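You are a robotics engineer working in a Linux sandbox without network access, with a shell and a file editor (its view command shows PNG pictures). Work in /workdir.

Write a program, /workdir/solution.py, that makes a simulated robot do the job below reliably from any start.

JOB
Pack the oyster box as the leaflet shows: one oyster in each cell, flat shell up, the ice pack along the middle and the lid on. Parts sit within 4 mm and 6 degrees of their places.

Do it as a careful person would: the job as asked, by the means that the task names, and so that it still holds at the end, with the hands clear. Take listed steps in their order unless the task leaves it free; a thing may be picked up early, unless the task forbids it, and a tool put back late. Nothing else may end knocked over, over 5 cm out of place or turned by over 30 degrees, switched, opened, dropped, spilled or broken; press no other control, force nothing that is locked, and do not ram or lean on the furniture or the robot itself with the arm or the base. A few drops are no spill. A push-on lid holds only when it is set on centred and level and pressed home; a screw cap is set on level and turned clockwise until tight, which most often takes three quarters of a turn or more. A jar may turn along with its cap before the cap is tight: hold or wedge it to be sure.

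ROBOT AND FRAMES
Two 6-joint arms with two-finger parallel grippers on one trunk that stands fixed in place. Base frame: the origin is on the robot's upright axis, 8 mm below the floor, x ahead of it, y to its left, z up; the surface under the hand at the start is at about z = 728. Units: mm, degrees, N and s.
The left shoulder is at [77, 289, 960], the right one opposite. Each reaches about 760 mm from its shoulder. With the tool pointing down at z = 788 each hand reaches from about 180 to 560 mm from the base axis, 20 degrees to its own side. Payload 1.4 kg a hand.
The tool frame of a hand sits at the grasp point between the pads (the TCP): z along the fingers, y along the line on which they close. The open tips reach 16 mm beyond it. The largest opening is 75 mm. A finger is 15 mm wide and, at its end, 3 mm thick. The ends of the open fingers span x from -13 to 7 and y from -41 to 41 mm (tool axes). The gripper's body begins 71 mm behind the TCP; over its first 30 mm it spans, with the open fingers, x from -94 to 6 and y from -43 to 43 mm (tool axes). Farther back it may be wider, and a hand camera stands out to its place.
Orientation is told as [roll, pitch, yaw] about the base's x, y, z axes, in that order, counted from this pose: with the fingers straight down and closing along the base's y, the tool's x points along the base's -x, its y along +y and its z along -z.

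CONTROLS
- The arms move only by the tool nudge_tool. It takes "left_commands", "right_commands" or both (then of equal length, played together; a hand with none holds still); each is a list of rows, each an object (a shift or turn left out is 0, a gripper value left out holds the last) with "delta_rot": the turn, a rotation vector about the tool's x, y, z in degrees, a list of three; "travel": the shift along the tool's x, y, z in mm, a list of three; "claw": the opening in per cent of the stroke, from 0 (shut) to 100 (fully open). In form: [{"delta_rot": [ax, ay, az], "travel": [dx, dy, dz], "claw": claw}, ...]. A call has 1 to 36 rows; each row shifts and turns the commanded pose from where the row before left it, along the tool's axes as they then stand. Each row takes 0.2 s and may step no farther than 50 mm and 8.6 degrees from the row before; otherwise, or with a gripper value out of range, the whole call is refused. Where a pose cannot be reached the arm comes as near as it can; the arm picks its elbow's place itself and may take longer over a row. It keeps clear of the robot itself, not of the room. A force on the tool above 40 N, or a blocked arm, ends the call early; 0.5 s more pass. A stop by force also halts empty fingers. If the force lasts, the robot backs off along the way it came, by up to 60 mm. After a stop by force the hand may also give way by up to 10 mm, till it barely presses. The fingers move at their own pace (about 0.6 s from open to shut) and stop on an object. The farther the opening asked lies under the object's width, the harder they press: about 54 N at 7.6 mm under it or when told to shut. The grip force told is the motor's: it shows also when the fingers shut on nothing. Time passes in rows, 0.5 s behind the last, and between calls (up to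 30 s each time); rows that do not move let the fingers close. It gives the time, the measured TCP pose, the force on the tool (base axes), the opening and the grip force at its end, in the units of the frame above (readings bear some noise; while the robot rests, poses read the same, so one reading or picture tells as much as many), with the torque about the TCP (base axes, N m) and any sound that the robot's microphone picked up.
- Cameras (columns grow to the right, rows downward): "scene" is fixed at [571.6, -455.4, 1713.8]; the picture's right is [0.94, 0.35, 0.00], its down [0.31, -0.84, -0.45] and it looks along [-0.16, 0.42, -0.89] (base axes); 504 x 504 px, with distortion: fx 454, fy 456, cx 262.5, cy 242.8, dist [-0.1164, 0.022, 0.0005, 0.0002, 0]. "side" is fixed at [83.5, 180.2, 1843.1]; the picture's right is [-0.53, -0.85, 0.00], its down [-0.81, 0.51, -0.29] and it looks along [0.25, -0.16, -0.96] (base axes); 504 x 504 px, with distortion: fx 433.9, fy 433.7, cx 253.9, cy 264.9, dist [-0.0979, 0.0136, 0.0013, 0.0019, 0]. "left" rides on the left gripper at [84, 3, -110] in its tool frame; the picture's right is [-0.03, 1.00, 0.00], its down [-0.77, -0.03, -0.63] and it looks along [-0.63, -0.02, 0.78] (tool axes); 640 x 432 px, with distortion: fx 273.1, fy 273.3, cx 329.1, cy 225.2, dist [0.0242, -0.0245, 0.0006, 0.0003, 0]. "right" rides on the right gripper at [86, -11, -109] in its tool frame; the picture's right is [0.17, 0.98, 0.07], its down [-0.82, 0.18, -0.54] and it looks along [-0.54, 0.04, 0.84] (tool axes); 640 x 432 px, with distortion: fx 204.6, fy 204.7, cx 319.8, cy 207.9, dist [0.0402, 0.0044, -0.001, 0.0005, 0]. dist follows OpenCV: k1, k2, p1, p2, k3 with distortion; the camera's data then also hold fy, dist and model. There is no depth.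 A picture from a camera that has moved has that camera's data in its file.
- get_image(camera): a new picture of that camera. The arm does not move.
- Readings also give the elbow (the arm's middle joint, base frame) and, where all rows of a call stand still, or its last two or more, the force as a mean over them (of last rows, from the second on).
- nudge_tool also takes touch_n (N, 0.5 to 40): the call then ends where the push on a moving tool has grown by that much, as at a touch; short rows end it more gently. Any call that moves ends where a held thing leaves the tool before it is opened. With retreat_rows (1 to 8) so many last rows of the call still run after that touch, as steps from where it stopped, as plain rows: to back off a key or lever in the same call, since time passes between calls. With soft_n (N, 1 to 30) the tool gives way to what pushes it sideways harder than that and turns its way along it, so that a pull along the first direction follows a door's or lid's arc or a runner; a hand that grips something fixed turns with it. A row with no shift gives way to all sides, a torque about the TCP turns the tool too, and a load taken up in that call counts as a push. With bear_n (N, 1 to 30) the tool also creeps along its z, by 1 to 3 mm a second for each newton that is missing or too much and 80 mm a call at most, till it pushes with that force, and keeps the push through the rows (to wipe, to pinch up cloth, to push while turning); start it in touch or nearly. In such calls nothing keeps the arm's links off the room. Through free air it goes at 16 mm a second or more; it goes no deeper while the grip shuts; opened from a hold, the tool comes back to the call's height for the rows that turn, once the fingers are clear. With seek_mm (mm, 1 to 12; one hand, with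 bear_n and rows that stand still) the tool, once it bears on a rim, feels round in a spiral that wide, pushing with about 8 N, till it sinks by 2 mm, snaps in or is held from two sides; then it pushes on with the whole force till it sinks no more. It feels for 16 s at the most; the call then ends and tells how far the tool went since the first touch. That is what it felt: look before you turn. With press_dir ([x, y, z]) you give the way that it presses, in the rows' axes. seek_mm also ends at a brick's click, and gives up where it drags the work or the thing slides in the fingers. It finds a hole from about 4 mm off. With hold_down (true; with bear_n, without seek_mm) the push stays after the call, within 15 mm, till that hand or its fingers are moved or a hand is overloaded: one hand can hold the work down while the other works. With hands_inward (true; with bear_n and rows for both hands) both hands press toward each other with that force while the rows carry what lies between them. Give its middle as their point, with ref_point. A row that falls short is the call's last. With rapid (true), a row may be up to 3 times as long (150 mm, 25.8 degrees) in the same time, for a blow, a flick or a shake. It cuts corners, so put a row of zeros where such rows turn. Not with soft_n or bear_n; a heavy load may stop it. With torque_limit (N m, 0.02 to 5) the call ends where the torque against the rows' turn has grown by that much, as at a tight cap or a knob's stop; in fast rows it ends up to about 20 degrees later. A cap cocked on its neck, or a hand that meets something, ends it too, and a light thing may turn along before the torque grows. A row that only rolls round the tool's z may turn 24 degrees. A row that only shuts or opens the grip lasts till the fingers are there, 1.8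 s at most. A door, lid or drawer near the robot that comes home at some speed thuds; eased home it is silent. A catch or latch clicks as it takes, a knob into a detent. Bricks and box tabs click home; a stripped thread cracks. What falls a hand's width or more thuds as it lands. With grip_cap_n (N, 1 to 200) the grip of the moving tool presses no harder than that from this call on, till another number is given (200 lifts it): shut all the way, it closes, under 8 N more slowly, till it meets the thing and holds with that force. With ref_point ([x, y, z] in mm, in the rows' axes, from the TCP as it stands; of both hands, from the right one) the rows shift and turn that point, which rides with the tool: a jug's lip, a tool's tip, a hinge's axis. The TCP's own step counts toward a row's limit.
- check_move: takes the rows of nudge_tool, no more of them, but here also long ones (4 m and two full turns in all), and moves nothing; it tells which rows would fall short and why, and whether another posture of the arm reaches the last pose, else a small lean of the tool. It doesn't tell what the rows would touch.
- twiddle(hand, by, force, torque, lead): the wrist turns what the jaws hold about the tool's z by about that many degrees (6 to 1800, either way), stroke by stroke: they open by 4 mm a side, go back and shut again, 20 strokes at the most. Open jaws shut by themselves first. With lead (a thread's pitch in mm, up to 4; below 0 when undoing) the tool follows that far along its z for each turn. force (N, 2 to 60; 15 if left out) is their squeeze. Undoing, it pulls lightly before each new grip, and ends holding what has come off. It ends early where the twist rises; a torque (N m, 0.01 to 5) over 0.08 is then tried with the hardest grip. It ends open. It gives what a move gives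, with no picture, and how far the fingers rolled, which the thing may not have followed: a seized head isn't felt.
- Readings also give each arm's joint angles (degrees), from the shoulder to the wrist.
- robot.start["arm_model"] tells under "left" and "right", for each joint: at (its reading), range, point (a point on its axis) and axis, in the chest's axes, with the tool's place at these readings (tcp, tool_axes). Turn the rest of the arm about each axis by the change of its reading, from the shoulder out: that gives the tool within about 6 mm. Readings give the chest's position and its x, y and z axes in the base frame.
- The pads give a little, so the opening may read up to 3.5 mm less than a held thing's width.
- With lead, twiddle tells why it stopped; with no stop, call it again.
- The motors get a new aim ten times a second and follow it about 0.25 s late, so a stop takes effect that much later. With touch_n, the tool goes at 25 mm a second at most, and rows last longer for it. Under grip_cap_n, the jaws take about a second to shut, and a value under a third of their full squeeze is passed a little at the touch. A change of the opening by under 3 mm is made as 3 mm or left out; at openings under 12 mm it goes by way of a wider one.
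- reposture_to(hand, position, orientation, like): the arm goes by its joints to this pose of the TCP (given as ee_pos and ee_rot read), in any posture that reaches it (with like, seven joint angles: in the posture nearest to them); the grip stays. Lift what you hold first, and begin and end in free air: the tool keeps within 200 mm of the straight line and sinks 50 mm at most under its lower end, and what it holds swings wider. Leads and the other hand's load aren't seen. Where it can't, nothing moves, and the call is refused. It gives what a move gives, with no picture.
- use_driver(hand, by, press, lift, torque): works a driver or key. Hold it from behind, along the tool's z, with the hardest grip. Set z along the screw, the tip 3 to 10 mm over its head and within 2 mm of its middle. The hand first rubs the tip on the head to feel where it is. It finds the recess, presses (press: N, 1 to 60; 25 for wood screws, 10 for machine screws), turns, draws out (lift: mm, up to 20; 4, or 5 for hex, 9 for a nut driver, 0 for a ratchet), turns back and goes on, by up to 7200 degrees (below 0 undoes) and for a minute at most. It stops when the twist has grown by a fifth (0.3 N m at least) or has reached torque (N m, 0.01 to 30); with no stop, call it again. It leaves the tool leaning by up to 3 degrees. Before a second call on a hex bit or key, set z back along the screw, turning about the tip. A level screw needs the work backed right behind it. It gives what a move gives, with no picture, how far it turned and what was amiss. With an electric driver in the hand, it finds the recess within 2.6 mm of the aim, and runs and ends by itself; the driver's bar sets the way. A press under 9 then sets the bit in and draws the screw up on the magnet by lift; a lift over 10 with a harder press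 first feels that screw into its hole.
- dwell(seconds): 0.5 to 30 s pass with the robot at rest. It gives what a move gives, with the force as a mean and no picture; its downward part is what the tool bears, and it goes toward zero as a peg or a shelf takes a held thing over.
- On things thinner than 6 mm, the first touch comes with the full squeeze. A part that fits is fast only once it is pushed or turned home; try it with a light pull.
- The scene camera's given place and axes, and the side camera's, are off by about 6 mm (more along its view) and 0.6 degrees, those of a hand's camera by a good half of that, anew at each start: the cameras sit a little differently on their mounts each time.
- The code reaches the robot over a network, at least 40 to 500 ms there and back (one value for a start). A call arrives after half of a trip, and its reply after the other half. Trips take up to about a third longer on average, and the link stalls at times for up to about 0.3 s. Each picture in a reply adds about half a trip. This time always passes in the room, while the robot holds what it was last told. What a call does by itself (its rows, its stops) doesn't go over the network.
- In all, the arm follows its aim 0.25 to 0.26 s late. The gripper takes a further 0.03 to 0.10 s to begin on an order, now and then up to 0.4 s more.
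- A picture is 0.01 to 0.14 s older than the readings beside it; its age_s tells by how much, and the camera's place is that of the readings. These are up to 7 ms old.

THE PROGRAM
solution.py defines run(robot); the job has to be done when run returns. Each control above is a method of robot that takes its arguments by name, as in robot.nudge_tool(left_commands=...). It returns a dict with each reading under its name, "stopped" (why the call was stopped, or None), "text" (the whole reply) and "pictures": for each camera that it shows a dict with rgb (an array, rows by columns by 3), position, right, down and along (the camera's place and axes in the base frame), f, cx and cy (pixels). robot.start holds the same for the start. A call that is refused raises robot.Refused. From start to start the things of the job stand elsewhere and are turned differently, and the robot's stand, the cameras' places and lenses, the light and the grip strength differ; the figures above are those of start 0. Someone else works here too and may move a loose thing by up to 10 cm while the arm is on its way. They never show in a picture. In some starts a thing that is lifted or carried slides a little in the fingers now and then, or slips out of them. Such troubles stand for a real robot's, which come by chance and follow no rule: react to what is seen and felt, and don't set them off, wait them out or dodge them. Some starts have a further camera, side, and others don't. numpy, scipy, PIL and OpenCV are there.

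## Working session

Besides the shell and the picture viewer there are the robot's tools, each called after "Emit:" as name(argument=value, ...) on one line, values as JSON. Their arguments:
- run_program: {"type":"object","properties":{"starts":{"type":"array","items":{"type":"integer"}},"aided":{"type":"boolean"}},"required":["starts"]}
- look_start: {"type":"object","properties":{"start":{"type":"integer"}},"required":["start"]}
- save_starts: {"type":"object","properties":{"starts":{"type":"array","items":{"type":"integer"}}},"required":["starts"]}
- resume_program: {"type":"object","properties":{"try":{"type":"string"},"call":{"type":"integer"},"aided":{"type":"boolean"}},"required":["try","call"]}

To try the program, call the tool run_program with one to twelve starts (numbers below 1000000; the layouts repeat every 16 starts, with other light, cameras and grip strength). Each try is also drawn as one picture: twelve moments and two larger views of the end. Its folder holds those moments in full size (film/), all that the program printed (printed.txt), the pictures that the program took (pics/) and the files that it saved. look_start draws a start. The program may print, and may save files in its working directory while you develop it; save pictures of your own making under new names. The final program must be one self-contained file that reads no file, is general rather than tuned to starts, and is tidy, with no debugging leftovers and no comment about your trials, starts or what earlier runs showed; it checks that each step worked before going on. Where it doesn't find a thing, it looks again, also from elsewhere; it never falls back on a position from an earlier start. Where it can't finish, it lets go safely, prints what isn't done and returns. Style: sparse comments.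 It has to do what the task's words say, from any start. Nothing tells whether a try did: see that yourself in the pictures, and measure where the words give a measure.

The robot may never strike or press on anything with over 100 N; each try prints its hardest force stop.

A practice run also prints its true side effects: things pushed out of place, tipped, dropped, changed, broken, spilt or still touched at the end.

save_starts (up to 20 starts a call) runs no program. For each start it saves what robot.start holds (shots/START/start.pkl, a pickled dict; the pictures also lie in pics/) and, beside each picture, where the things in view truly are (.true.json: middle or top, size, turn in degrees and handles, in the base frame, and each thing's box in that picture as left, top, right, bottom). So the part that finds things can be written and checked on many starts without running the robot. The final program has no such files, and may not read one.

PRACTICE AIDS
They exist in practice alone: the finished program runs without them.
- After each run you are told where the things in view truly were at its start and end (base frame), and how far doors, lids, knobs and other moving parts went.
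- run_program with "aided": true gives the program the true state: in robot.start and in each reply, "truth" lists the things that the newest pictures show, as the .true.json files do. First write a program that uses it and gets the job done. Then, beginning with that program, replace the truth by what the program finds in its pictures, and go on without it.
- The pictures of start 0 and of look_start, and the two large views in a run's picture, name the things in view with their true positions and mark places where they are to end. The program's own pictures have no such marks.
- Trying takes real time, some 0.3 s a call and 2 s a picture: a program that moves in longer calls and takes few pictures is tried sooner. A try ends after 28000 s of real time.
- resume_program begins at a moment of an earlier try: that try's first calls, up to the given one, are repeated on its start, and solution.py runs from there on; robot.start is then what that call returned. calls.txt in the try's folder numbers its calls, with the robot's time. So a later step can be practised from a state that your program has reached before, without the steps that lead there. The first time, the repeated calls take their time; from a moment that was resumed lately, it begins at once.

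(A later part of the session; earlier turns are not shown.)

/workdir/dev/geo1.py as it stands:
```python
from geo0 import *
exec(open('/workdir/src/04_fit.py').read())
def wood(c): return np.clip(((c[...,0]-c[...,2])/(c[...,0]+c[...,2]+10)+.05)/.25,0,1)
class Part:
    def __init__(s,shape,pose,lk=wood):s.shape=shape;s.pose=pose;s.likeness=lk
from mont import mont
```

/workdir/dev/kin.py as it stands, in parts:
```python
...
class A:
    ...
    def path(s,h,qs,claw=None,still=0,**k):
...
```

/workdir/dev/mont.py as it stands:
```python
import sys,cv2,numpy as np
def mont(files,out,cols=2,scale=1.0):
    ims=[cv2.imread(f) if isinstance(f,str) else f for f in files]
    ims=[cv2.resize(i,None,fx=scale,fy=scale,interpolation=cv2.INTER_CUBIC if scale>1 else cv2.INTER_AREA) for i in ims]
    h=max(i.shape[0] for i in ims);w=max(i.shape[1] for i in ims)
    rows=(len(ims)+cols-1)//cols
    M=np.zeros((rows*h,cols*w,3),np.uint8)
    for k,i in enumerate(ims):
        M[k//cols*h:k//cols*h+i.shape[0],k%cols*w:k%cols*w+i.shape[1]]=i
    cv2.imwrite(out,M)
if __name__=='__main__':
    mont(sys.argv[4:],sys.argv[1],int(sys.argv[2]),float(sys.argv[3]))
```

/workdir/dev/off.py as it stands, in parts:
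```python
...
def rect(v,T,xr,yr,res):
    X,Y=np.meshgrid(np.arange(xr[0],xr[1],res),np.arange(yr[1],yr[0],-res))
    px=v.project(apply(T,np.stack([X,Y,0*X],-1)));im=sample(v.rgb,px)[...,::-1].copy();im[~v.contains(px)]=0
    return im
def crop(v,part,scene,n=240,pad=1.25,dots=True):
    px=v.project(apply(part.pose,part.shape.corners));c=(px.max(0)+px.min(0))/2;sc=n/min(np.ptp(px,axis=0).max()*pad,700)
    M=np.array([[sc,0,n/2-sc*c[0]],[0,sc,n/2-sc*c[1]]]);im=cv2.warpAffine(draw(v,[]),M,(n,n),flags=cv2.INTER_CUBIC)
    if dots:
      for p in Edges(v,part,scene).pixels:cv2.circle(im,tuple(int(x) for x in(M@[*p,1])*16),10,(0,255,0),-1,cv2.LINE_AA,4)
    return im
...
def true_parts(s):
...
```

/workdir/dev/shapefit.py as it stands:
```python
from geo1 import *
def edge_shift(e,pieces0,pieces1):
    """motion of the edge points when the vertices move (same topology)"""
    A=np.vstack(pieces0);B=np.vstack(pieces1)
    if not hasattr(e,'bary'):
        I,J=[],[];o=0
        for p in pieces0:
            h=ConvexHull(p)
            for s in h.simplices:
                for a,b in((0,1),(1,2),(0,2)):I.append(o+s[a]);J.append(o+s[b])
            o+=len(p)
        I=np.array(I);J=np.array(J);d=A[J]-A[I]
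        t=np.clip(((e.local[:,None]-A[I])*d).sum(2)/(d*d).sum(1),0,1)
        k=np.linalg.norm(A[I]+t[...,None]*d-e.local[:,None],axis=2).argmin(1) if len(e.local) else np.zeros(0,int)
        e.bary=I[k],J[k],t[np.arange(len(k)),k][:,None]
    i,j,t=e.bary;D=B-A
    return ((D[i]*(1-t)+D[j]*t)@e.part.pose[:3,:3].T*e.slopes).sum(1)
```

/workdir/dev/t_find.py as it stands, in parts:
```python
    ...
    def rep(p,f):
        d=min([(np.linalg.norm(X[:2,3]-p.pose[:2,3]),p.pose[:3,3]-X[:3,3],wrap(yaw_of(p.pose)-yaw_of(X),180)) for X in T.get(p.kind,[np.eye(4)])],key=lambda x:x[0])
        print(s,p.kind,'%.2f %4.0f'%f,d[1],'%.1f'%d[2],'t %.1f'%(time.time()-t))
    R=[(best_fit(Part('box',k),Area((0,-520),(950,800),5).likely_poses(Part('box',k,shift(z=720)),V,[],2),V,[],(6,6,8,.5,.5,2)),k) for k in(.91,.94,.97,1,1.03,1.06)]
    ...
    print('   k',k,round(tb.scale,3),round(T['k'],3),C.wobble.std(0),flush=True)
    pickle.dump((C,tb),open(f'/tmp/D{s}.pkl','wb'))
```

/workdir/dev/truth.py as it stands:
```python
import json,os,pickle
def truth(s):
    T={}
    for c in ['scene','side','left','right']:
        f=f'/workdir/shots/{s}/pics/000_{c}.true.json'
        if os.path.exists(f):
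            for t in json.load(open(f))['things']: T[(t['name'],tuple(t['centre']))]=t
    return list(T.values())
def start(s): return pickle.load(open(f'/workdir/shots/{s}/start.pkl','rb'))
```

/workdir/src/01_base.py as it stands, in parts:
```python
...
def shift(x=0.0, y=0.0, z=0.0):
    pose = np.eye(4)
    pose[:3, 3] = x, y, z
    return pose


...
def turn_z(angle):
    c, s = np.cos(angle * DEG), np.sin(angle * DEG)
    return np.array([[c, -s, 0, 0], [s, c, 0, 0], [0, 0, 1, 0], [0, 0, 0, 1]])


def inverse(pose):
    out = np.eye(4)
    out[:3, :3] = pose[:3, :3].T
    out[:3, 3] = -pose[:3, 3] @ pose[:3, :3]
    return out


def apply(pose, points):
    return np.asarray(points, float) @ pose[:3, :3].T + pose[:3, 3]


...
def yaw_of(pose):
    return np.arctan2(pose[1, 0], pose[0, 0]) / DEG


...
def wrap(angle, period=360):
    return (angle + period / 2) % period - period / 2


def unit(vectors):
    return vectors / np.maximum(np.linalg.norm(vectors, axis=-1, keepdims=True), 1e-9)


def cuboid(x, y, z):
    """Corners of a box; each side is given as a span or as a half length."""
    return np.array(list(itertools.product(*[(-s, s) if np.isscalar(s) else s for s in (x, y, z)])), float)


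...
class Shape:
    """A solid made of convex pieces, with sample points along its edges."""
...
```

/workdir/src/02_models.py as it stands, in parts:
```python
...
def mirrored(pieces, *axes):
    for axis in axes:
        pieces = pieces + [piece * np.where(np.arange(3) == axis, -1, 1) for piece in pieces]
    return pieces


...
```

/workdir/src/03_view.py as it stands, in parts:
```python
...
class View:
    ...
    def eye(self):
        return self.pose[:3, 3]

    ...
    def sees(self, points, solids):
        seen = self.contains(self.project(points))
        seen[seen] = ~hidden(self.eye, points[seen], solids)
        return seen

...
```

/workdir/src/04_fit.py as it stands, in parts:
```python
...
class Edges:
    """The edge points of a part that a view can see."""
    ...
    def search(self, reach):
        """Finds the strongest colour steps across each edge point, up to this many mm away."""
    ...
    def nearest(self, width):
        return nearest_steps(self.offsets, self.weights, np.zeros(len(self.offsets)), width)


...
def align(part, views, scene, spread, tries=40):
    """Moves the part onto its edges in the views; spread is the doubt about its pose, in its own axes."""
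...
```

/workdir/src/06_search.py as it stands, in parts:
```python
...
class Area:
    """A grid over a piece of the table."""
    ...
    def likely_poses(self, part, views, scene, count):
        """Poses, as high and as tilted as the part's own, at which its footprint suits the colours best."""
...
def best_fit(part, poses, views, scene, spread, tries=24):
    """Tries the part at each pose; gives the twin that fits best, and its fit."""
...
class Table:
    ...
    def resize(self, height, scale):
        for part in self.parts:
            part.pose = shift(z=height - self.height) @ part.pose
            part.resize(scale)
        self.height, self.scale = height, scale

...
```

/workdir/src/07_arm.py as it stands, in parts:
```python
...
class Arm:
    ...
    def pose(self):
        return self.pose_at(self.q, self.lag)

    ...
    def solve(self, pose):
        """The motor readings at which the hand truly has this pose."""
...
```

View /workdir/v/a.png

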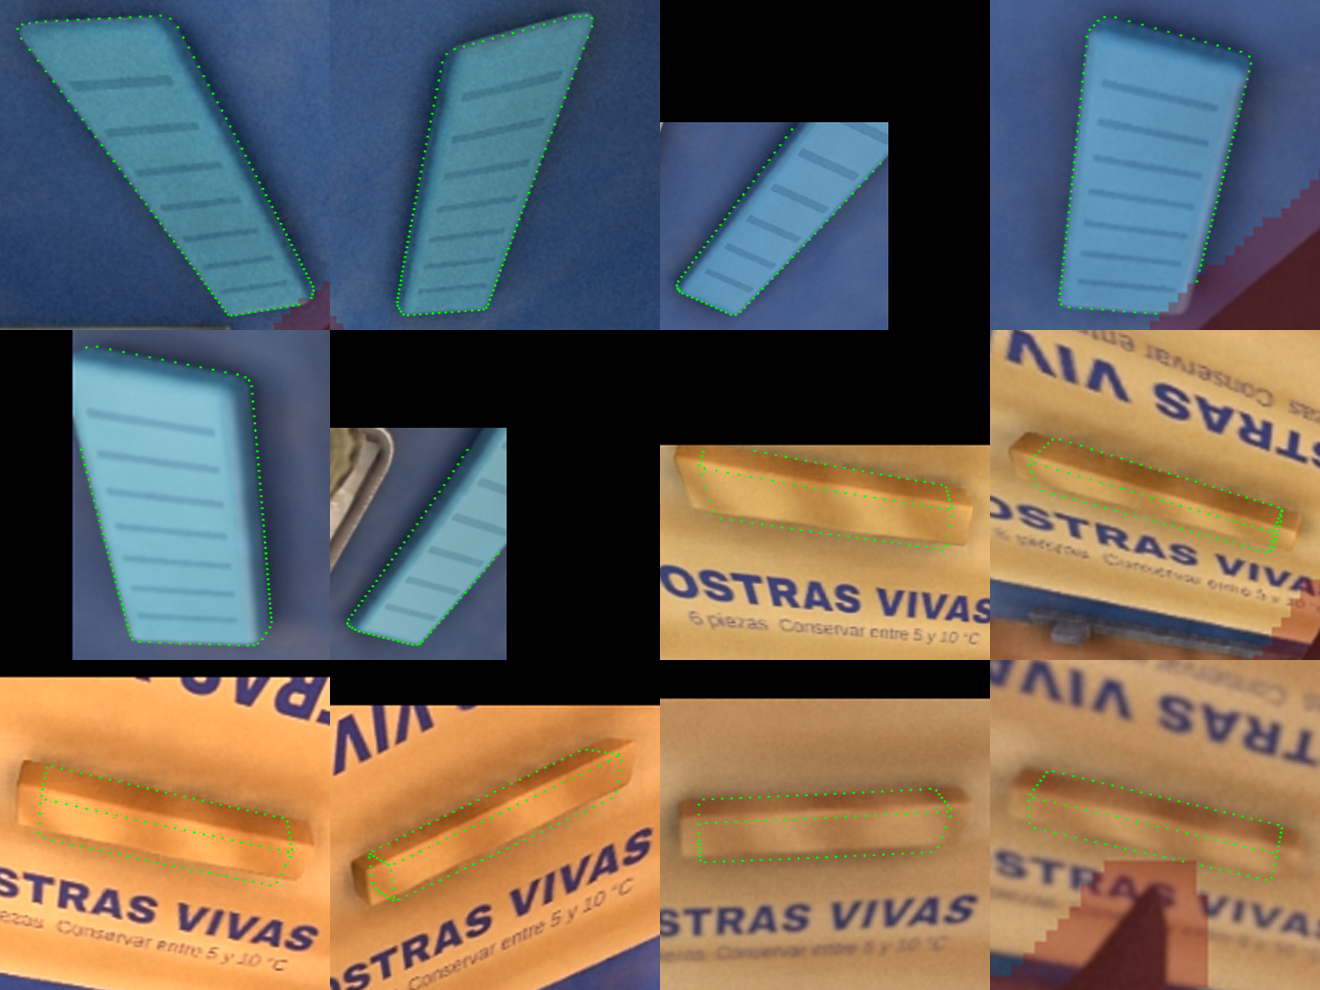

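```bash
cd /workdir/dev; export OMP_NUM_THREADS=1 OPENBLAS_NUM_THREADS=1; sed -i 's/from geo1 import/from off import/' shapefit.py; cat >> shapefit.py <<'E'
def shapefit(kind,fn,p0,sp,data,widths,spread=None,R=None):
    p0=np.array(p0,float);p=p0.copy();sp=np.array(sp,float)*np.ones(len(p))
    for w in widths:
        H=np.diag(sp**-2.) if R is None else np.diag(sp**-2.)+R;g=H@(p0-p);sh=[]
        for V,tb in data:
            k=tb.scale;f=lambda p:[x*k for x in fn(p)];S=Shape(f(p),3);P0=f(p);PD=[f(p+d) for d in np.eye(len(p))]
            for part in tb.parts:
                if part.kind!=kind:continue
                part.shape=S;W=[v for v in V if np.linalg.norm(v.eye-part.middle)<450]
                sh.append(align(part,W,tb.parts,spread or(1,1,.01,.01,.01,.5),1).share)
                for v in W:
                    e=Edges(v,part,tb.parts).search(3*w)
                    if not len(e.points):continue
                    t,wt=e.nearest(w);wt=wt*e.length/w**2
                    J=np.array([edge_shift(e,P0,d) for d in PD]).T;H+=J.T*wt@J;g+=J.T*wt@t
        p=p+np.linalg.solve(H,g);print(w,p if len(p)<20 else '',np.mean(sh),flush=True)
    return p
def load(ss,n='D'):return [(C.views,tb) for C,tb in(pickle.load(open(f'/tmp/{n}{s}.pkl','rb')) for s in ss)]
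E
cat > /tmp/s1.py <<'E'
import sys;sys.path.insert(0,'/workdir/dev')
from shapefit import *
data=load((16,17,18,20,22,24,26,30))
shapefit('lid',lambda p:[cuboid(122,101,(0,p[2])),cuboid(p[0],p[1],(p[2],p[3])),cuboid(p[4],p[5],(p[3],p[6]))],[129,108,4.5,9,58,8,30],2,data,(2,1.5,1,1,.7))
shapefit('box',lambda p:[cuboid(p[0],p[1],(0,p[4]))]+mirrored([cuboid((p[0]-6,p[0]),p[1],(p[3],p[2]))],0)+mirrored([cuboid(p[0],(p[1]-6,p[1]),(p[3],p[2]))],1),[129,108,69,0,6],2,data,(1,.7))
E
python3 /tmp/s1.py
cat > t_find2.py <<'E'
from off import *
FLAT=lambda d,a,z=.01:(d,d,z,.01,.01,a)
ims=[]
for s in map(int,sys.argv[1:]):
    C,tb=pickle.load(open(f'/tmp/D{s}.pkl','rb'));tb.resize(tb.height,tb.scale);V=C.views;T=true_parts(s);A=Area((0,-520),(950,800));t=time.time()
    B=T['box'][0];G=B@turn_z(180*round((yaw_of(tb.parts[0].pose)-yaw_of(B))/180))@inverse(tb.parts[0].pose)
    def rep(p,f):
        Q=G@p.pose
        d=min([(np.linalg.norm(X[:2,3]-Q[:2,3]),(inverse(X)@Q)[:3,3],wrap(yaw_of(Q)-yaw_of(X),360 if p.kind=='oyster' else 180)) for X in T.get(p.kind,[np.eye(4)])],key=lambda x:x[0])
        print(s,p.kind,'%.2f %4.0f'%f,d[1],'%.1f'%d[2],'z %.1f t %.1f'%((p.pose[2,3]-tb.height)/tb.scale,time.time()-t),flush=True)
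    p=tb.new('oyster',10);R=[best_fit(p,[X,X@turn_z(180)],V,tb.parts,FLAT(3,8,1.5)) for X in A.likely_poses(p,V,tb.parts,8)]
    for p,f in R:rep(p,f)
    tb.parts+=[p for p,f in R[:6]]
    pickle.dump((C,tb),open(f'/tmp/E{s}.pkl','wb'))
E
python3 t_find2.py 16 17 > /tmp/o1 & python3 t_find2.py 22 29 >/tmp/o2; wait; cat /tmp/o1 /tmp/o2
```

```text
2 [128.92 107.95   5.03   8.69  58.64   7.92  26.73] 0.9310372227280331
1.5 [128.93 107.97   5.14   8.67  59.06   7.76  25.34] 0.9692510800788007
1 [128.95 107.98   5.06   8.63  59.18   7.73  25.1 ] 0.9767874079374531
1 [128.96 107.98   5.     8.6   59.26   7.72  25.02] 0.9768108719414355
0.7 [128.97 107.98   4.9    8.59  59.3    7.71  24.97] 0.9771222510485433
1 [129.01 108.03  68.72   0.56   6.  ] 0.9636416582055145
0.7 [129.03 108.05  68.65  -0.01   6.  ] 0.9628801316011462
16 oyster 0.99  292 [-0.64 -0.55  1.01] -179.4 z 11.9 t 2.7
16 oyster 0.99  404 [-1.64 -0.22  2.07] -179.1 z 12.9 t 2.7
16 oyster 0.99  441 [-1.44  1.    2.28] -178.6 z 13.1 t 2.7
16 oyster 0.99  332 [-1.22 -1.73  1.61] -179.3 z 12.5 t 2.7
16 oyster 0.99  335 [-2.13 -0.71  1.53] -179.1 z 12.4 t 2.7
16 oyster 0.99  320 [2.39 0.16 0.08] -179.8 z 11.0 t 2.7
16 oyster 0.64  251 [-256.66   38.47    4.44] 54.3 z 15.3 t 2.7
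16 oyster 0.67  281 [-320.85 -158.12    0.39] 15.2 z 11.3 t 2.7
17 oyster 0.98  490 [-1.23 -2.35  3.18] 179.8 z 13.4 t 2.8
17 oyster 0.97  361 [-3.59  0.94  2.22] -179.7 z 12.5 t 2.8
17 oyster 0.97  432 [2.43 0.17 2.27] 179.8 z 12.6 t 2.8
17 oyster 0.95  470 [-3.67  0.66  2.59] 179.8 z 12.9 t 2.8
17 oyster 0.51   46 [-374.21  713.18   -0.43] -15.5 z 10.0 t 2.8
17 oyster 0.94  541 [-2.68 -0.59  2.38] 179.6 z 12.7 t 2.8
17 oyster 0.92  456 [-2.49  0.49  1.77] 179.7 z 12.1 t 2.8
17 oyster 0.56   44 [-405.74  813.4    -0.6 ] -137.7 z 9.9 t 2.8
22 oyster 0.98  402 [0.99 0.03 3.05] -179.9 z 14.0 t 2.4
22 oyster 0.99  304 [1.44 1.24 3.24] -179.7 z 14.3 t 2.4
22 oyster 0.97  300 [-1.11 -0.12  2.53] 179.0 z 13.5 t 2.4
22 oyster 0.95  419 [-0.26 -1.18  2.26] 179.5 z 13.2 t 2.4
22 oyster 0.95  331 [-0.21 -1.09  2.01] -177.9 z 12.9 t 2.4
22 oyster 0.93  272 [ 2.3  -3.49  0.46] 18.5 z 11.3 t 2.4
22 oyster 0.88  261 [-8.56 -3.46 -0.88] -144.1 z 9.8 t 2.4
22 oyster 0.80  313 [15.05  0.83  2.68] -1.5 z 13.6 t 2.4
29 oyster 0.98  361 [1.58 3.12 1.77] 179.6 z 12.4 t 2.4
29 oyster 0.98  390 [ 3.58 -0.49  2.7 ] 179.7 z 13.4 t 2.4
29 oyster 0.98  306 [-2.7   0.17  1.67] 179.8 z 12.3 t 2.4
29 oyster 0.97  423 [ 2.89 -1.16  2.19] -179.4 z 12.9 t 2.4
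29 oyster 0.54   42 [-159.16  -70.3    -1.1 ] -71.3 z 9.4 t 2.4
29 oyster 0.97  509 [-2.76  1.37  1.28] 179.8 z 11.9 t 2.4
29 oyster 0.97  392 [-2.91  1.17 -2.11] 178.3 z 8.3 t 2.4
29 oyster 0.44   46 [-193.9    53.92   -1.71] 111.7 z 8.8 t 2.4
```

```bash
cd /workdir/dev; export OMP_NUM_THREADS=1 OPENBLAS_NUM_THREADS=1; cat > /tmp/v.py <<'E'
import sys;sys.path.insert(0,'/workdir/dev')
from off import *
ims=[];side=[]
for s in(16,17,22):
    C,tb=pickle.load(open(f'/tmp/E{s}.pkl','rb'))
    for p in tb.parts[3:]:
        V=[v for v in C.views if v.sees(apply(p.pose,p.shape.corners),[]).all()]
        if not V:continue
        v=max(V,key=lambda v:unit(v.eye-p.middle)[2]**3/np.linalg.norm(v.eye-p.middle));k=tb.scale
        if s!=17:
            im=rect(v,p.pose@shift(z=20*k),(-50*k,50*k),(-36*k,36*k),k/2.4)
            cv2.rectangle(im,(int(9*2.4),int(10.2*2.4)),(int(91*2.4),int(61.8*2.4)),(0,255,0));ims.append(im)
        v=max(V,key=lambda v:(1-unit(v.eye-p.middle)[2])/np.linalg.norm(v.eye-p.middle)**1.5);side.append(crop(v,p,tb.parts,240))
mont(ims+side[:12],'/workdir/v/a.png',6)
E
python3 /tmp/v.py
```

```text
(no output)
```

View /workdir/v/a.png

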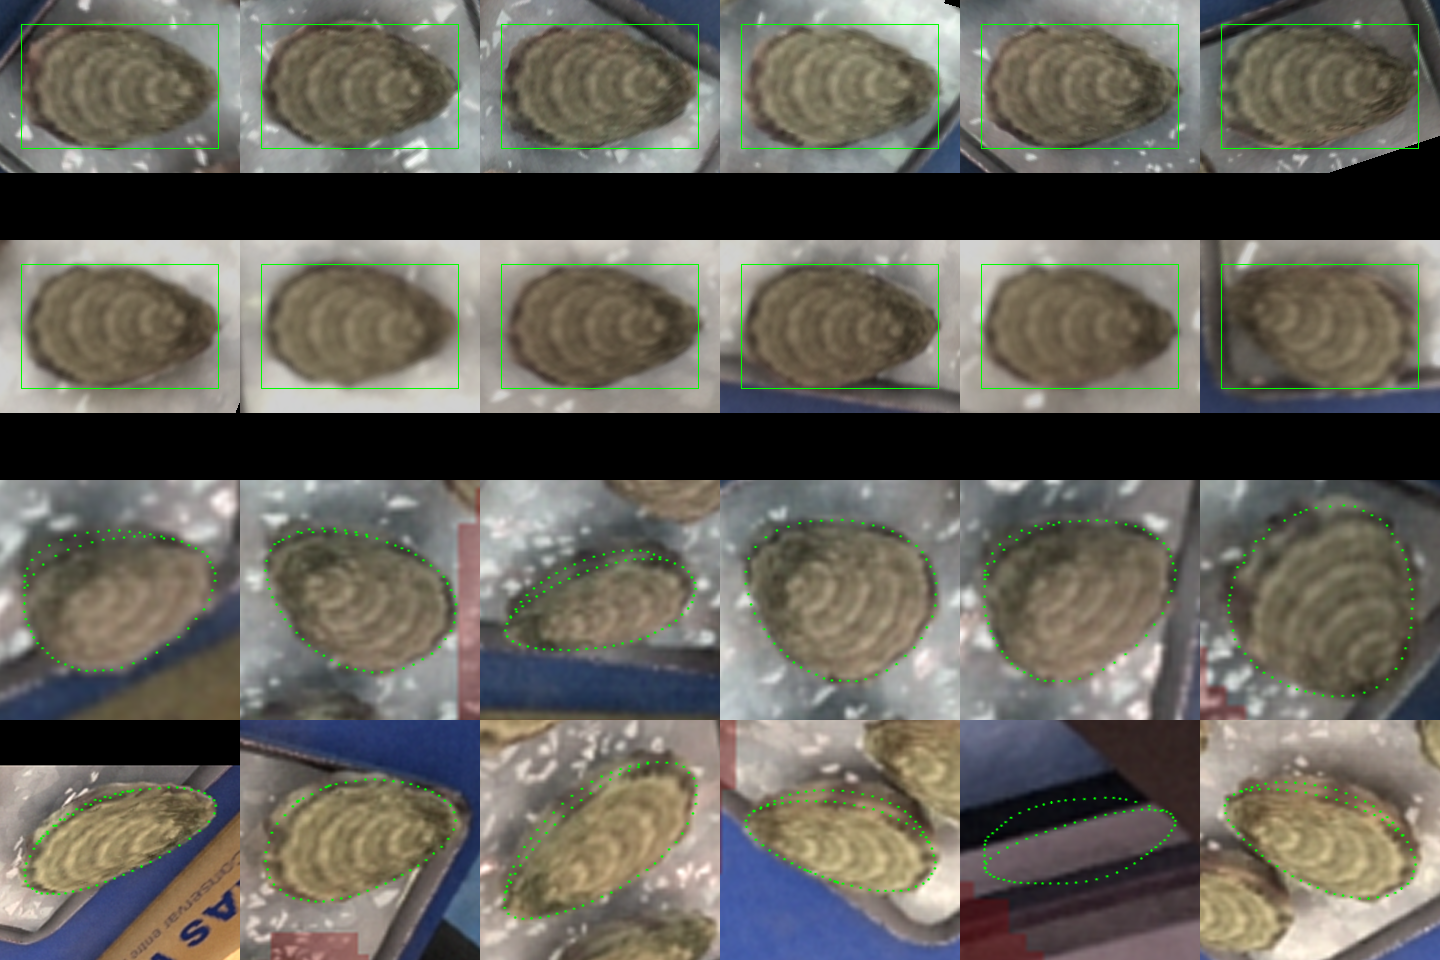

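```bash
cd /workdir && ls . src dev runs && wc -l src/*.py dev/*.py && cat src/01_base.py src/02_models.py
```

```text
.:
dev
pics
runs
shots
solution.py
src
start0
v

dev:
ba.py
ba2.py
ba3.py
ba4.py
base.py
build.py
geo0.py
geo1.py
hooks.py
kin.py
mont.py
off.py
old
shapefit.py
t_cal.py
t_find.py
t_find2.py
truth.py
x_fric.py
x_survey.py

runs:
002_start6
004_start0
004_start4
004_start6
004_start8
005_start15
005_start9
006_start6
007_start16
007_start17
007_start18
007_start19
007_start20
007_start21
007_start22
007_start23
008_start24
008_start25
008_start26
008_start27
008_start28
008_start29
008_start30
008_start31
009_start24
009_start26

src:
01_base.py
02_models.py
03_view.py
04_fit.py
05_calibrate.py
06_search.py
07_arm.py
  223 src/01_base.py
  116 src/02_models.py
   86 src/03_view.py
  153 src/04_fit.py
  109 src/05_calibrate.py
   78 src/06_search.py
  124 src/07_arm.py
   37 dev/ba.py
   28 dev/ba2.py
   29 dev/ba3.py
   36 dev/ba4.py
   37 dev/base.py
    4 dev/build.py
   91 dev/geo0.py
    6 dev/geo1.py
   19 dev/hooks.py
   69 dev/kin.py
   12 dev/mont.py
   40 dev/off.py
   35 dev/shapefit.py
    9 dev/t_cal.py
   16 dev/t_find.py
   14 dev/t_find2.py
    9 dev/truth.py
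   22 dev/x_fric.py
   43 dev/x_survey.py
 1445 total
"""Packs the oyster box: long divider, short dividers, six oysters, ice pack, lid.

Poses are 4 x 4 matrices in the base frame; lengths are in mm and angles in degrees.
"""
import itertools
from collections import namedtuple
from copy import copy
from functools import lru_cache

import cv2
import numpy as np
from scipy.linalg import block_diag
from scipy.ndimage import gaussian_filter1d
from scipy.sparse import csr_matrix
from scipy.spatial import ConvexHull
from scipy.spatial.transform import Rotation

DEG = np.pi / 180
UP = np.array([0.0, 0.0, 1.0])


class Trouble(Exception):
    """A step did not work out; the things have to be looked at afresh."""


# ---------------------------------------------------------------- geometry

def shift(x=0.0, y=0.0, z=0.0):
    pose = np.eye(4)
    pose[:3, 3] = x, y, z
    return pose


def turn_x(angle):
    c, s = np.cos(angle * DEG), np.sin(angle * DEG)
    return np.array([[1, 0, 0, 0], [0, c, -s, 0], [0, s, c, 0], [0, 0, 0, 1]])


def turn_y(angle):
    c, s = np.cos(angle * DEG), np.sin(angle * DEG)
    return np.array([[c, 0, s, 0], [0, 1, 0, 0], [-s, 0, c, 0], [0, 0, 0, 1]])


def turn_z(angle):
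    c, s = np.cos(angle * DEG), np.sin(angle * DEG)
    return np.array([[c, -s, 0, 0], [s, c, 0, 0], [0, 0, 1, 0], [0, 0, 0, 1]])


def inverse(pose):
    out = np.eye(4)
    out[:3, :3] = pose[:3, :3].T
    out[:3, 3] = -pose[:3, 3] @ pose[:3, :3]
    return out


def apply(pose, points):
    return np.asarray(points, float) @ pose[:3, :3].T + pose[:3, 3]


def from_twist(twist):
    pose = shift(*twist[:3])
    pose[:3, :3] = cv2.Rodrigues(np.asarray(twist[3:], float) * DEG)[0]
    return pose


def to_twist(pose):
    return np.r_[pose[:3, 3], Rotation.from_matrix(pose[:3, :3]).as_rotvec() / DEG]


def difference(a, b):
    """Distance and angle between two poses."""
    cosine = (np.sum(a[:3, :3] * b[:3, :3]) - 1) / 2
    return np.linalg.norm(a[:3, 3] - b[:3, 3]), np.arccos(min(1, max(-1, cosine))) / DEG


def between(a, b, length, angle):
    """Poses on the straight way from a (left out) to b, in steps of at most this size."""
    twist = to_twist(inverse(a) @ b)
    count = int(max(np.linalg.norm(twist[:3]) / length, np.linalg.norm(twist[3:]) / angle)) + 1
    return [a @ from_twist(twist * (k + 1) / count) for k in range(count)]


def yaw_of(pose):
    return np.arctan2(pose[1, 0], pose[0, 0]) / DEG


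def tilt_of(pose):
    return np.arccos(min(1, max(-1, pose[2, 2]))) / DEG


def wrap(angle, period=360):
    return (angle + period / 2) % period - period / 2


def unit(vectors):
    return vectors / np.maximum(np.linalg.norm(vectors, axis=-1, keepdims=True), 1e-9)


def cuboid(x, y, z):
    """Corners of a box; each side is given as a span or as a half length."""
    return np.array(list(itertools.product(*[(-s, s) if np.isscalar(s) else s for s in (x, y, z)])), float)


def prism(outline, half_thickness):
    return np.array([(x, y, z) for x, z in outline for y in (-half_thickness, half_thickness)], float)


class Shape:
    """A solid made of convex pieces, with sample points along its edges."""

    def __init__(self, pieces, spacing=4.0):
        self.planes, self.starts, corners, samples = [], [], [], []
        for piece in pieces:
            hull = ConvexHull(piece)
            corners.append(hull.points[hull.vertices])
            self.starts.append(len(self.planes))
            self.planes.extend(np.unique(hull.equations.round(5), axis=0))
            for face, (simplex, neighbours) in enumerate(zip(hull.simplices, hull.neighbors)):
                for k, other in enumerate(neighbours):
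                    n1, n2 = hull.equations[face, :3], hull.equations[other, :3]
                    if other < face or n1 @ n2 > 0.99999:
                        continue
                    a, b = hull.points[np.delete(simplex, k)]
                    count = max(1, round(np.linalg.norm(b - a) / spacing))
                    samples += [(a + (b - a) * (i + 0.5) / count, unit(b - a), n1, n2) for i in range(count)]
        self.planes, self.pieces, self.corners = np.array(self.planes), corners, np.vstack(corners)
        points, tangents, n1, n2 = np.array(samples).transpose(1, 0, 2)
        cosine = np.sum(n1 * n2, 1)[:, None]
        real = np.ones(len(points), bool)
        if len(pieces) > 1:
            for a, b in ((n1, n2), (n2, n1)):
                real &= self.distance(points + 0.5 * unit(b - cosine * a) - 0.001 * a) > 0
        self.points, self.tangents, self.faces = points[real], tangents[real], (n1[real], n2[real])
        self.sharp = cosine[real, 0] < 0.6
        self.surface = np.vstack([self.corners, self.points])
        self.low, self.high = self.corners.min(0), self.corners.max(0)
        self.middle = (self.low + self.high) / 2
        self.radius = np.linalg.norm(self.corners - self.middle, axis=1).max()

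    def distance(self, points):
        """Lower bound of the distance to the solid; negative inside."""
        height = points @ self.planes[:, :3].T + self.planes[:, 3]
        return np.maximum.reduceat(height, self.starts, axis=1).min(1)

    def hides(self, eye, points):
        rays = points - eye
        hidden = np.zeros(len(points), bool)
        near = np.linalg.norm(np.cross(unit(rays), self.middle - eye), axis=1) < self.radius
        if near.any():
            rate = rays[near] @ self.planes[:, :3].T + 1e-9
            when = -(self.planes[:, :3] @ eye + self.planes[:, 3] + 0.05) / rate
            enter = np.maximum.reduceat(np.where(rate < 0, when, 0), self.starts, axis=1)
            leave = np.minimum.reduceat(np.where(rate > 0, when, 1), self.starts, axis=1)
            hidden[near] = (np.maximum(enter, 0) < np.minimum(leave, 1)).any(1)
        return hidden


# ---------------------------------------------------------------- arm kinematics

DOWN = np.diag([-1.0, 1.0, -1.0, 1.0])
SHOULDER = {"left": shift(60, 300, 960), "right": shift(60, -300, 960)}
UPPER_ARM, FOREARM, WRIST_DROP = 264.0, (245.0, 60.0), 74.0
FLANGE_TO_TOOL = shift(-44, 0, -166.3) @ DOWN
JOINT_LOW = np.array([-135, -75, 28, -85, -84, -114.0])
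JOINT_HIGH = np.array([135, 112, 165, 85, 84, 114.0])
MOTOR_GAIN = np.array([80, 80, 80, 10, 10, 10]) * DEG
STICTION = np.array([0.45, 1.25, 1.2, 0.85, 1.0, 0.95])
STROKE = 75.0


def link_poses(side, q):
    """Frames of the upper arm, forearm, wrist and tool."""
    upper = SHOULDER[side] @ turn_z(q[0]) @ shift(20) @ turn_y(q[1])
    fore = upper @ shift(z=UPPER_ARM) @ turn_y(q[2] - 90)
    wrist = fore @ shift(FOREARM[0], 0, FOREARM[1]) @ turn_y(q[3] - 90)
    return np.array([upper, fore, wrist, wrist @ shift(z=-WRIST_DROP) @ turn_x(q[4]) @ turn_z(q[5]) @ FLANGE_TO_TOOL])


def forward(side, q):
    return link_poses(side, q)[-1]


def backward(side, poses):
    """Joint angles for one tool pose or an array of them; NaN where it is too far away."""
    flange = inverse(SHOULDER[side]) @ poses @ inverse(FLANGE_TO_TOOL)
    x, y, z = np.moveaxis(flange[..., :3, :], (-2, -1), (0, 1))
    heading = np.arctan2(y[3], x[3])
    x, y = np.cos(heading) * x + np.sin(heading) * y, np.cos(heading) * y - np.sin(heading) * x
    pitch = np.arctan2(x[2], z[2])
    out, up = x[3] + WRIST_DROP * np.sin(pitch) - 20, z[3] + WRIST_DROP * np.cos(pitch)
    fore = np.hypot(*FOREARM)
    cosine = (out ** 2 + up ** 2 - UPPER_ARM ** 2 - fore ** 2) / (2 * UPPER_ARM * fore)
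    bend = np.arccos(np.where(np.abs(cosine) <= 1, cosine, np.nan))
    shoulder = np.arctan2(out, up) - np.arctan2(fore * np.sin(bend), UPPER_ARM + fore * cosine)
    elbow = bend + np.arctan2(FOREARM[1], FOREARM[0])
    return np.stack([heading, shoulder, elbow, pitch + np.pi - shoulder - elbow,
                     -np.arcsin(np.clip(y[2], -1, 1)), np.arctan2(y[0], y[1])], -1) / DEG


def joint_room(q):
    """Degrees to the nearest joint limit; negative where the arm cannot go."""
    return np.nan_to_num(np.minimum(q - JOINT_LOW, JOINT_HIGH - q).min(-1), nan=-99)


def gravity_torque(q):
    shoulder, fore, pitch, roll = np.array([q[1], q[1] + q[2] - 14, q[1] + q[2] + q[3] - 180, q[4]]) * DEG
    wrist = (0.9 + 0.6 * np.cos(roll)) * np.sin(pitch) - 0.1 * np.cos(pitch)
    elbow = wrist - 4.9 * np.sin(fore)
    return np.array([0, elbow - 8.4 * np.sin(shoulder), elbow, wrist, 0.6 * np.sin(roll) * np.cos(pitch), 0])


# Rows: joint zero errors, give per N m, error at the shoulder, error at the tool.
ERROR_MEAN = np.array([[0] * 6, [0.32, 0.045, 0.03, 0.55, 0.6, 0.55], [0] * 6, [0] * 6])
ERROR_SPREAD = np.array([[1, 0.7, 0.7, 3, 1.5, 3], [0.08, 0.03, 0.04, 0.15, 0.2, 0.15],
                         [12, 8, 12, 1.2, 1.2, 0.5], [5, 3, 5, 0.4, 0.4, 0.4]])


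def true_links(side, errors, q, lag):
    """Where the links really are when the motors read q and trail their aim by lag."""
    torque = gravity_torque(q) + MOTOR_GAIN * lag
    base = SHOULDER[side] @ from_twist(errors[2]) @ inverse(SHOULDER[side])
    *links, tool = base @ link_poses(side, q + errors[0] - errors[1] * torque)
    return links + [tool @ from_twist(errors[3])]


# ---------------------------------------------------------------- shapes of the robot and of the things

def mirrored(pieces, *axes):
    for axis in axes:
        pieces = pieces + [piece * np.where(np.arange(3) == axis, -1, 1) for piece in pieces]
    return pieces


def rod(a, b, radius):
    along = unit(np.subtract(b, a))
    first = unit(np.cross(along, np.eye(3)[np.abs(along).argmin()]))
    angles = (np.arange(8)[:, None] + 0.5) * np.pi / 4
    ring = 1.05 * radius * (np.cos(angles) * first + np.sin(angles) * np.cross(along, first))
    return np.vstack([ring + a, ring + b])


def finger_pieces(gap):
    sections = [[(5, 0, 14.8), (5, 2.8, 14.8), (-6.7, 0, 13.4), (-6.7, 2.8, 13.4)]]
    for z, back, inner, outer in ((-11, -24.6, 0, 6.7), (-47, -57.3, 2.2, 21.7), (-61, -67.3, 2.2, 25.8)):
        sections.append([(x, y, z) for x in (5.5, back) for y in (inner, outer)])
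    return mirrored([np.array(a + b) + (0, gap / 2, 0) for a, b in zip(sections, sections[1:])], 1)


@lru_cache(None)
def hand_shape(gap):
    return Shape(finger_pieces(gap) + [
        prism([(6, -61), (6, -74), (-95, -74), (-95, -57), (-60, -46)], max(43, gap / 2 + 26)),
        cuboid((-94, 6), 43, (-101, -74)), rod((-44, 0, -101), (-44, 0, -195), 31)], 6)


def camera_shape(lens):
    return Shape([rod((-44, 0, -122), lens + (10, 0, -12), 9), cuboid(17, 16, 17) + lens + (8, 0, -11)], 8)


UPPER_ARM_SHAPE = Shape([rod((0, 0, 0), (0, 0, 264), 34), rod((0, -45, 264), (0, 45, 264), 36)], 12)
FOREARM_SHAPE = Shape([rod((0, 0, 0), (70, 0, 60), 38), rod((50, 0, 60), (275, 0, 60), 34)], 12)
WRIST_SHAPE = Shape([rod((0, -36, 0), (0, 36, 0), 31), rod((0, 0, 0), (65, 0, -50), 30),
                     rod((30, 0, -74), (92, 0, -74), 31)], 12)
TRUNK_SHAPE = Shape([cuboid((-130, 160), 440, (790, 868)), rod((-50, 0, 868), (-50, 0, 1800), 40)]
                    + mirrored([rod((60, 300, 868), (60, 300, 990), 50)], 1), 25)

FLOOR, RIM, DIVIDER_TOP, LID_PLUG = 6.0, 69.0, 46.0, 4.0
CELLS = [(x, y) for x in (-83, 0, 83) for y in (-52, 52)]


def box_pieces():
    wall = [(0, 0), (0, RIM), (-3.5, RIM), (-6, RIM - 2.5), (-6, 0)]
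    rib = [(2.5, FLOOR), (8.5, FLOOR), (8.5, 41), (5.2, 41), (2.5, 37)]
    return ([cuboid(129, 108, (0, FLOOR))]
            + mirrored([prism(wall, 108) + (129, 0, 0)], 0)
            + mirrored([prism(wall, 129)[:, [1, 0, 2]] + (0, 108, 0)], 1)
            + mirrored([prism(rib, 3.5)[:, [1, 0, 2]] + (119.5, 0, 0)], 0, 1)
            + mirrored([piece + (41, 98.5, 0) for piece in mirrored([prism(rib, 3.5)], 0)], 0, 1))


def oyster_pieces():
    angles = np.arange(16) * np.pi / 8
    outline = np.c_[41 * np.cos(angles), 25 * np.sin(angles) * (1 - 0.22 * np.cos(angles))]
    return [np.vstack([np.c_[outline * size, np.full(16, z)] for z, size in ((0, 0.4), (8, 0.8), (19, 1), (26, 0.6))])]


PIECES = {
    "fingers": finger_pieces(STROKE),
    "box": box_pieces(),
    "long divider": [cuboid(122, 2, (0, 20)), cuboid(38.5, 2, (0, 40))] + mirrored([cuboid((43.5, 122), 2, (0, 40))], 0),
    "short divider": [cuboid(101, 2, (20, 40))] + mirrored([cuboid((2.5, 101), 2, (0, 40))], 0),
    "block": [cuboid(100, 47, (0, 8.3))] + mirrored([cuboid((67, 83), y, (8.3, 21)) for y in ((3, 32.6), (38.6, 47))], 0, 1),
    "oyster": oyster_pieces(),
    "ice pack": [np.vstack([cuboid(82.5, 24.5, (2.5, 15.5)), cuboid(80, 27, (2.5, 15.5)), cuboid(80, 24.5, (0, 18))])],
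    "lid": [cuboid(122, 101, (0, LID_PLUG)), cuboid(129, 108, (LID_PLUG, 8)), cuboid(50, 7.5, (8, 30))],
    "leaflet": [prism([(-110, 0), (110, 0), (54, 248)], 210)[:, [1, 0, 2]]],
}


@lru_cache(None)
def thing_shape(kind, scale):
    return Shape([piece * scale for piece in PIECES[kind]], {"leaflet": 10, "fingers": 2}.get(kind, 4))


class Solid:
    def __init__(self, shape, pose):
        self.shape, self.pose = shape, pose

    @property
    def middle(self):
        return apply(self.pose, self.shape.middle)

    def clearance(self, other, enough=30.0):
        """Roughly the distance between two solids; negative where they overlap."""
        least = enough
        if np.linalg.norm(self.middle - other.middle) < self.shape.radius + other.shape.radius + enough:
            for a, b in ((self, other), (other, self)):
                points = apply(inverse(b.pose) @ a.pose, a.shape.surface)
                points = points[np.all((points > b.shape.low - enough) & (points < b.shape.high + enough), 1)]
                if len(points):
                    least = min(least, b.shape.distance(points).min())
        return least


class Part(Solid):
    """A thing on the table. Its origin is the middle of its underside, and x runs along its length."""

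    def __init__(self, kind, scale, pose=None):
        super().__init__(None, pose)
        self.kind = kind
        self.resize(scale)

    def resize(self, scale):
        self.shape = thing_shape(self.kind, 1.0 if self.kind == "leaflet" else round(scale, 3))

    def at(self, pose):
        twin = copy(self)
        twin.pose = pose
        return twin
```

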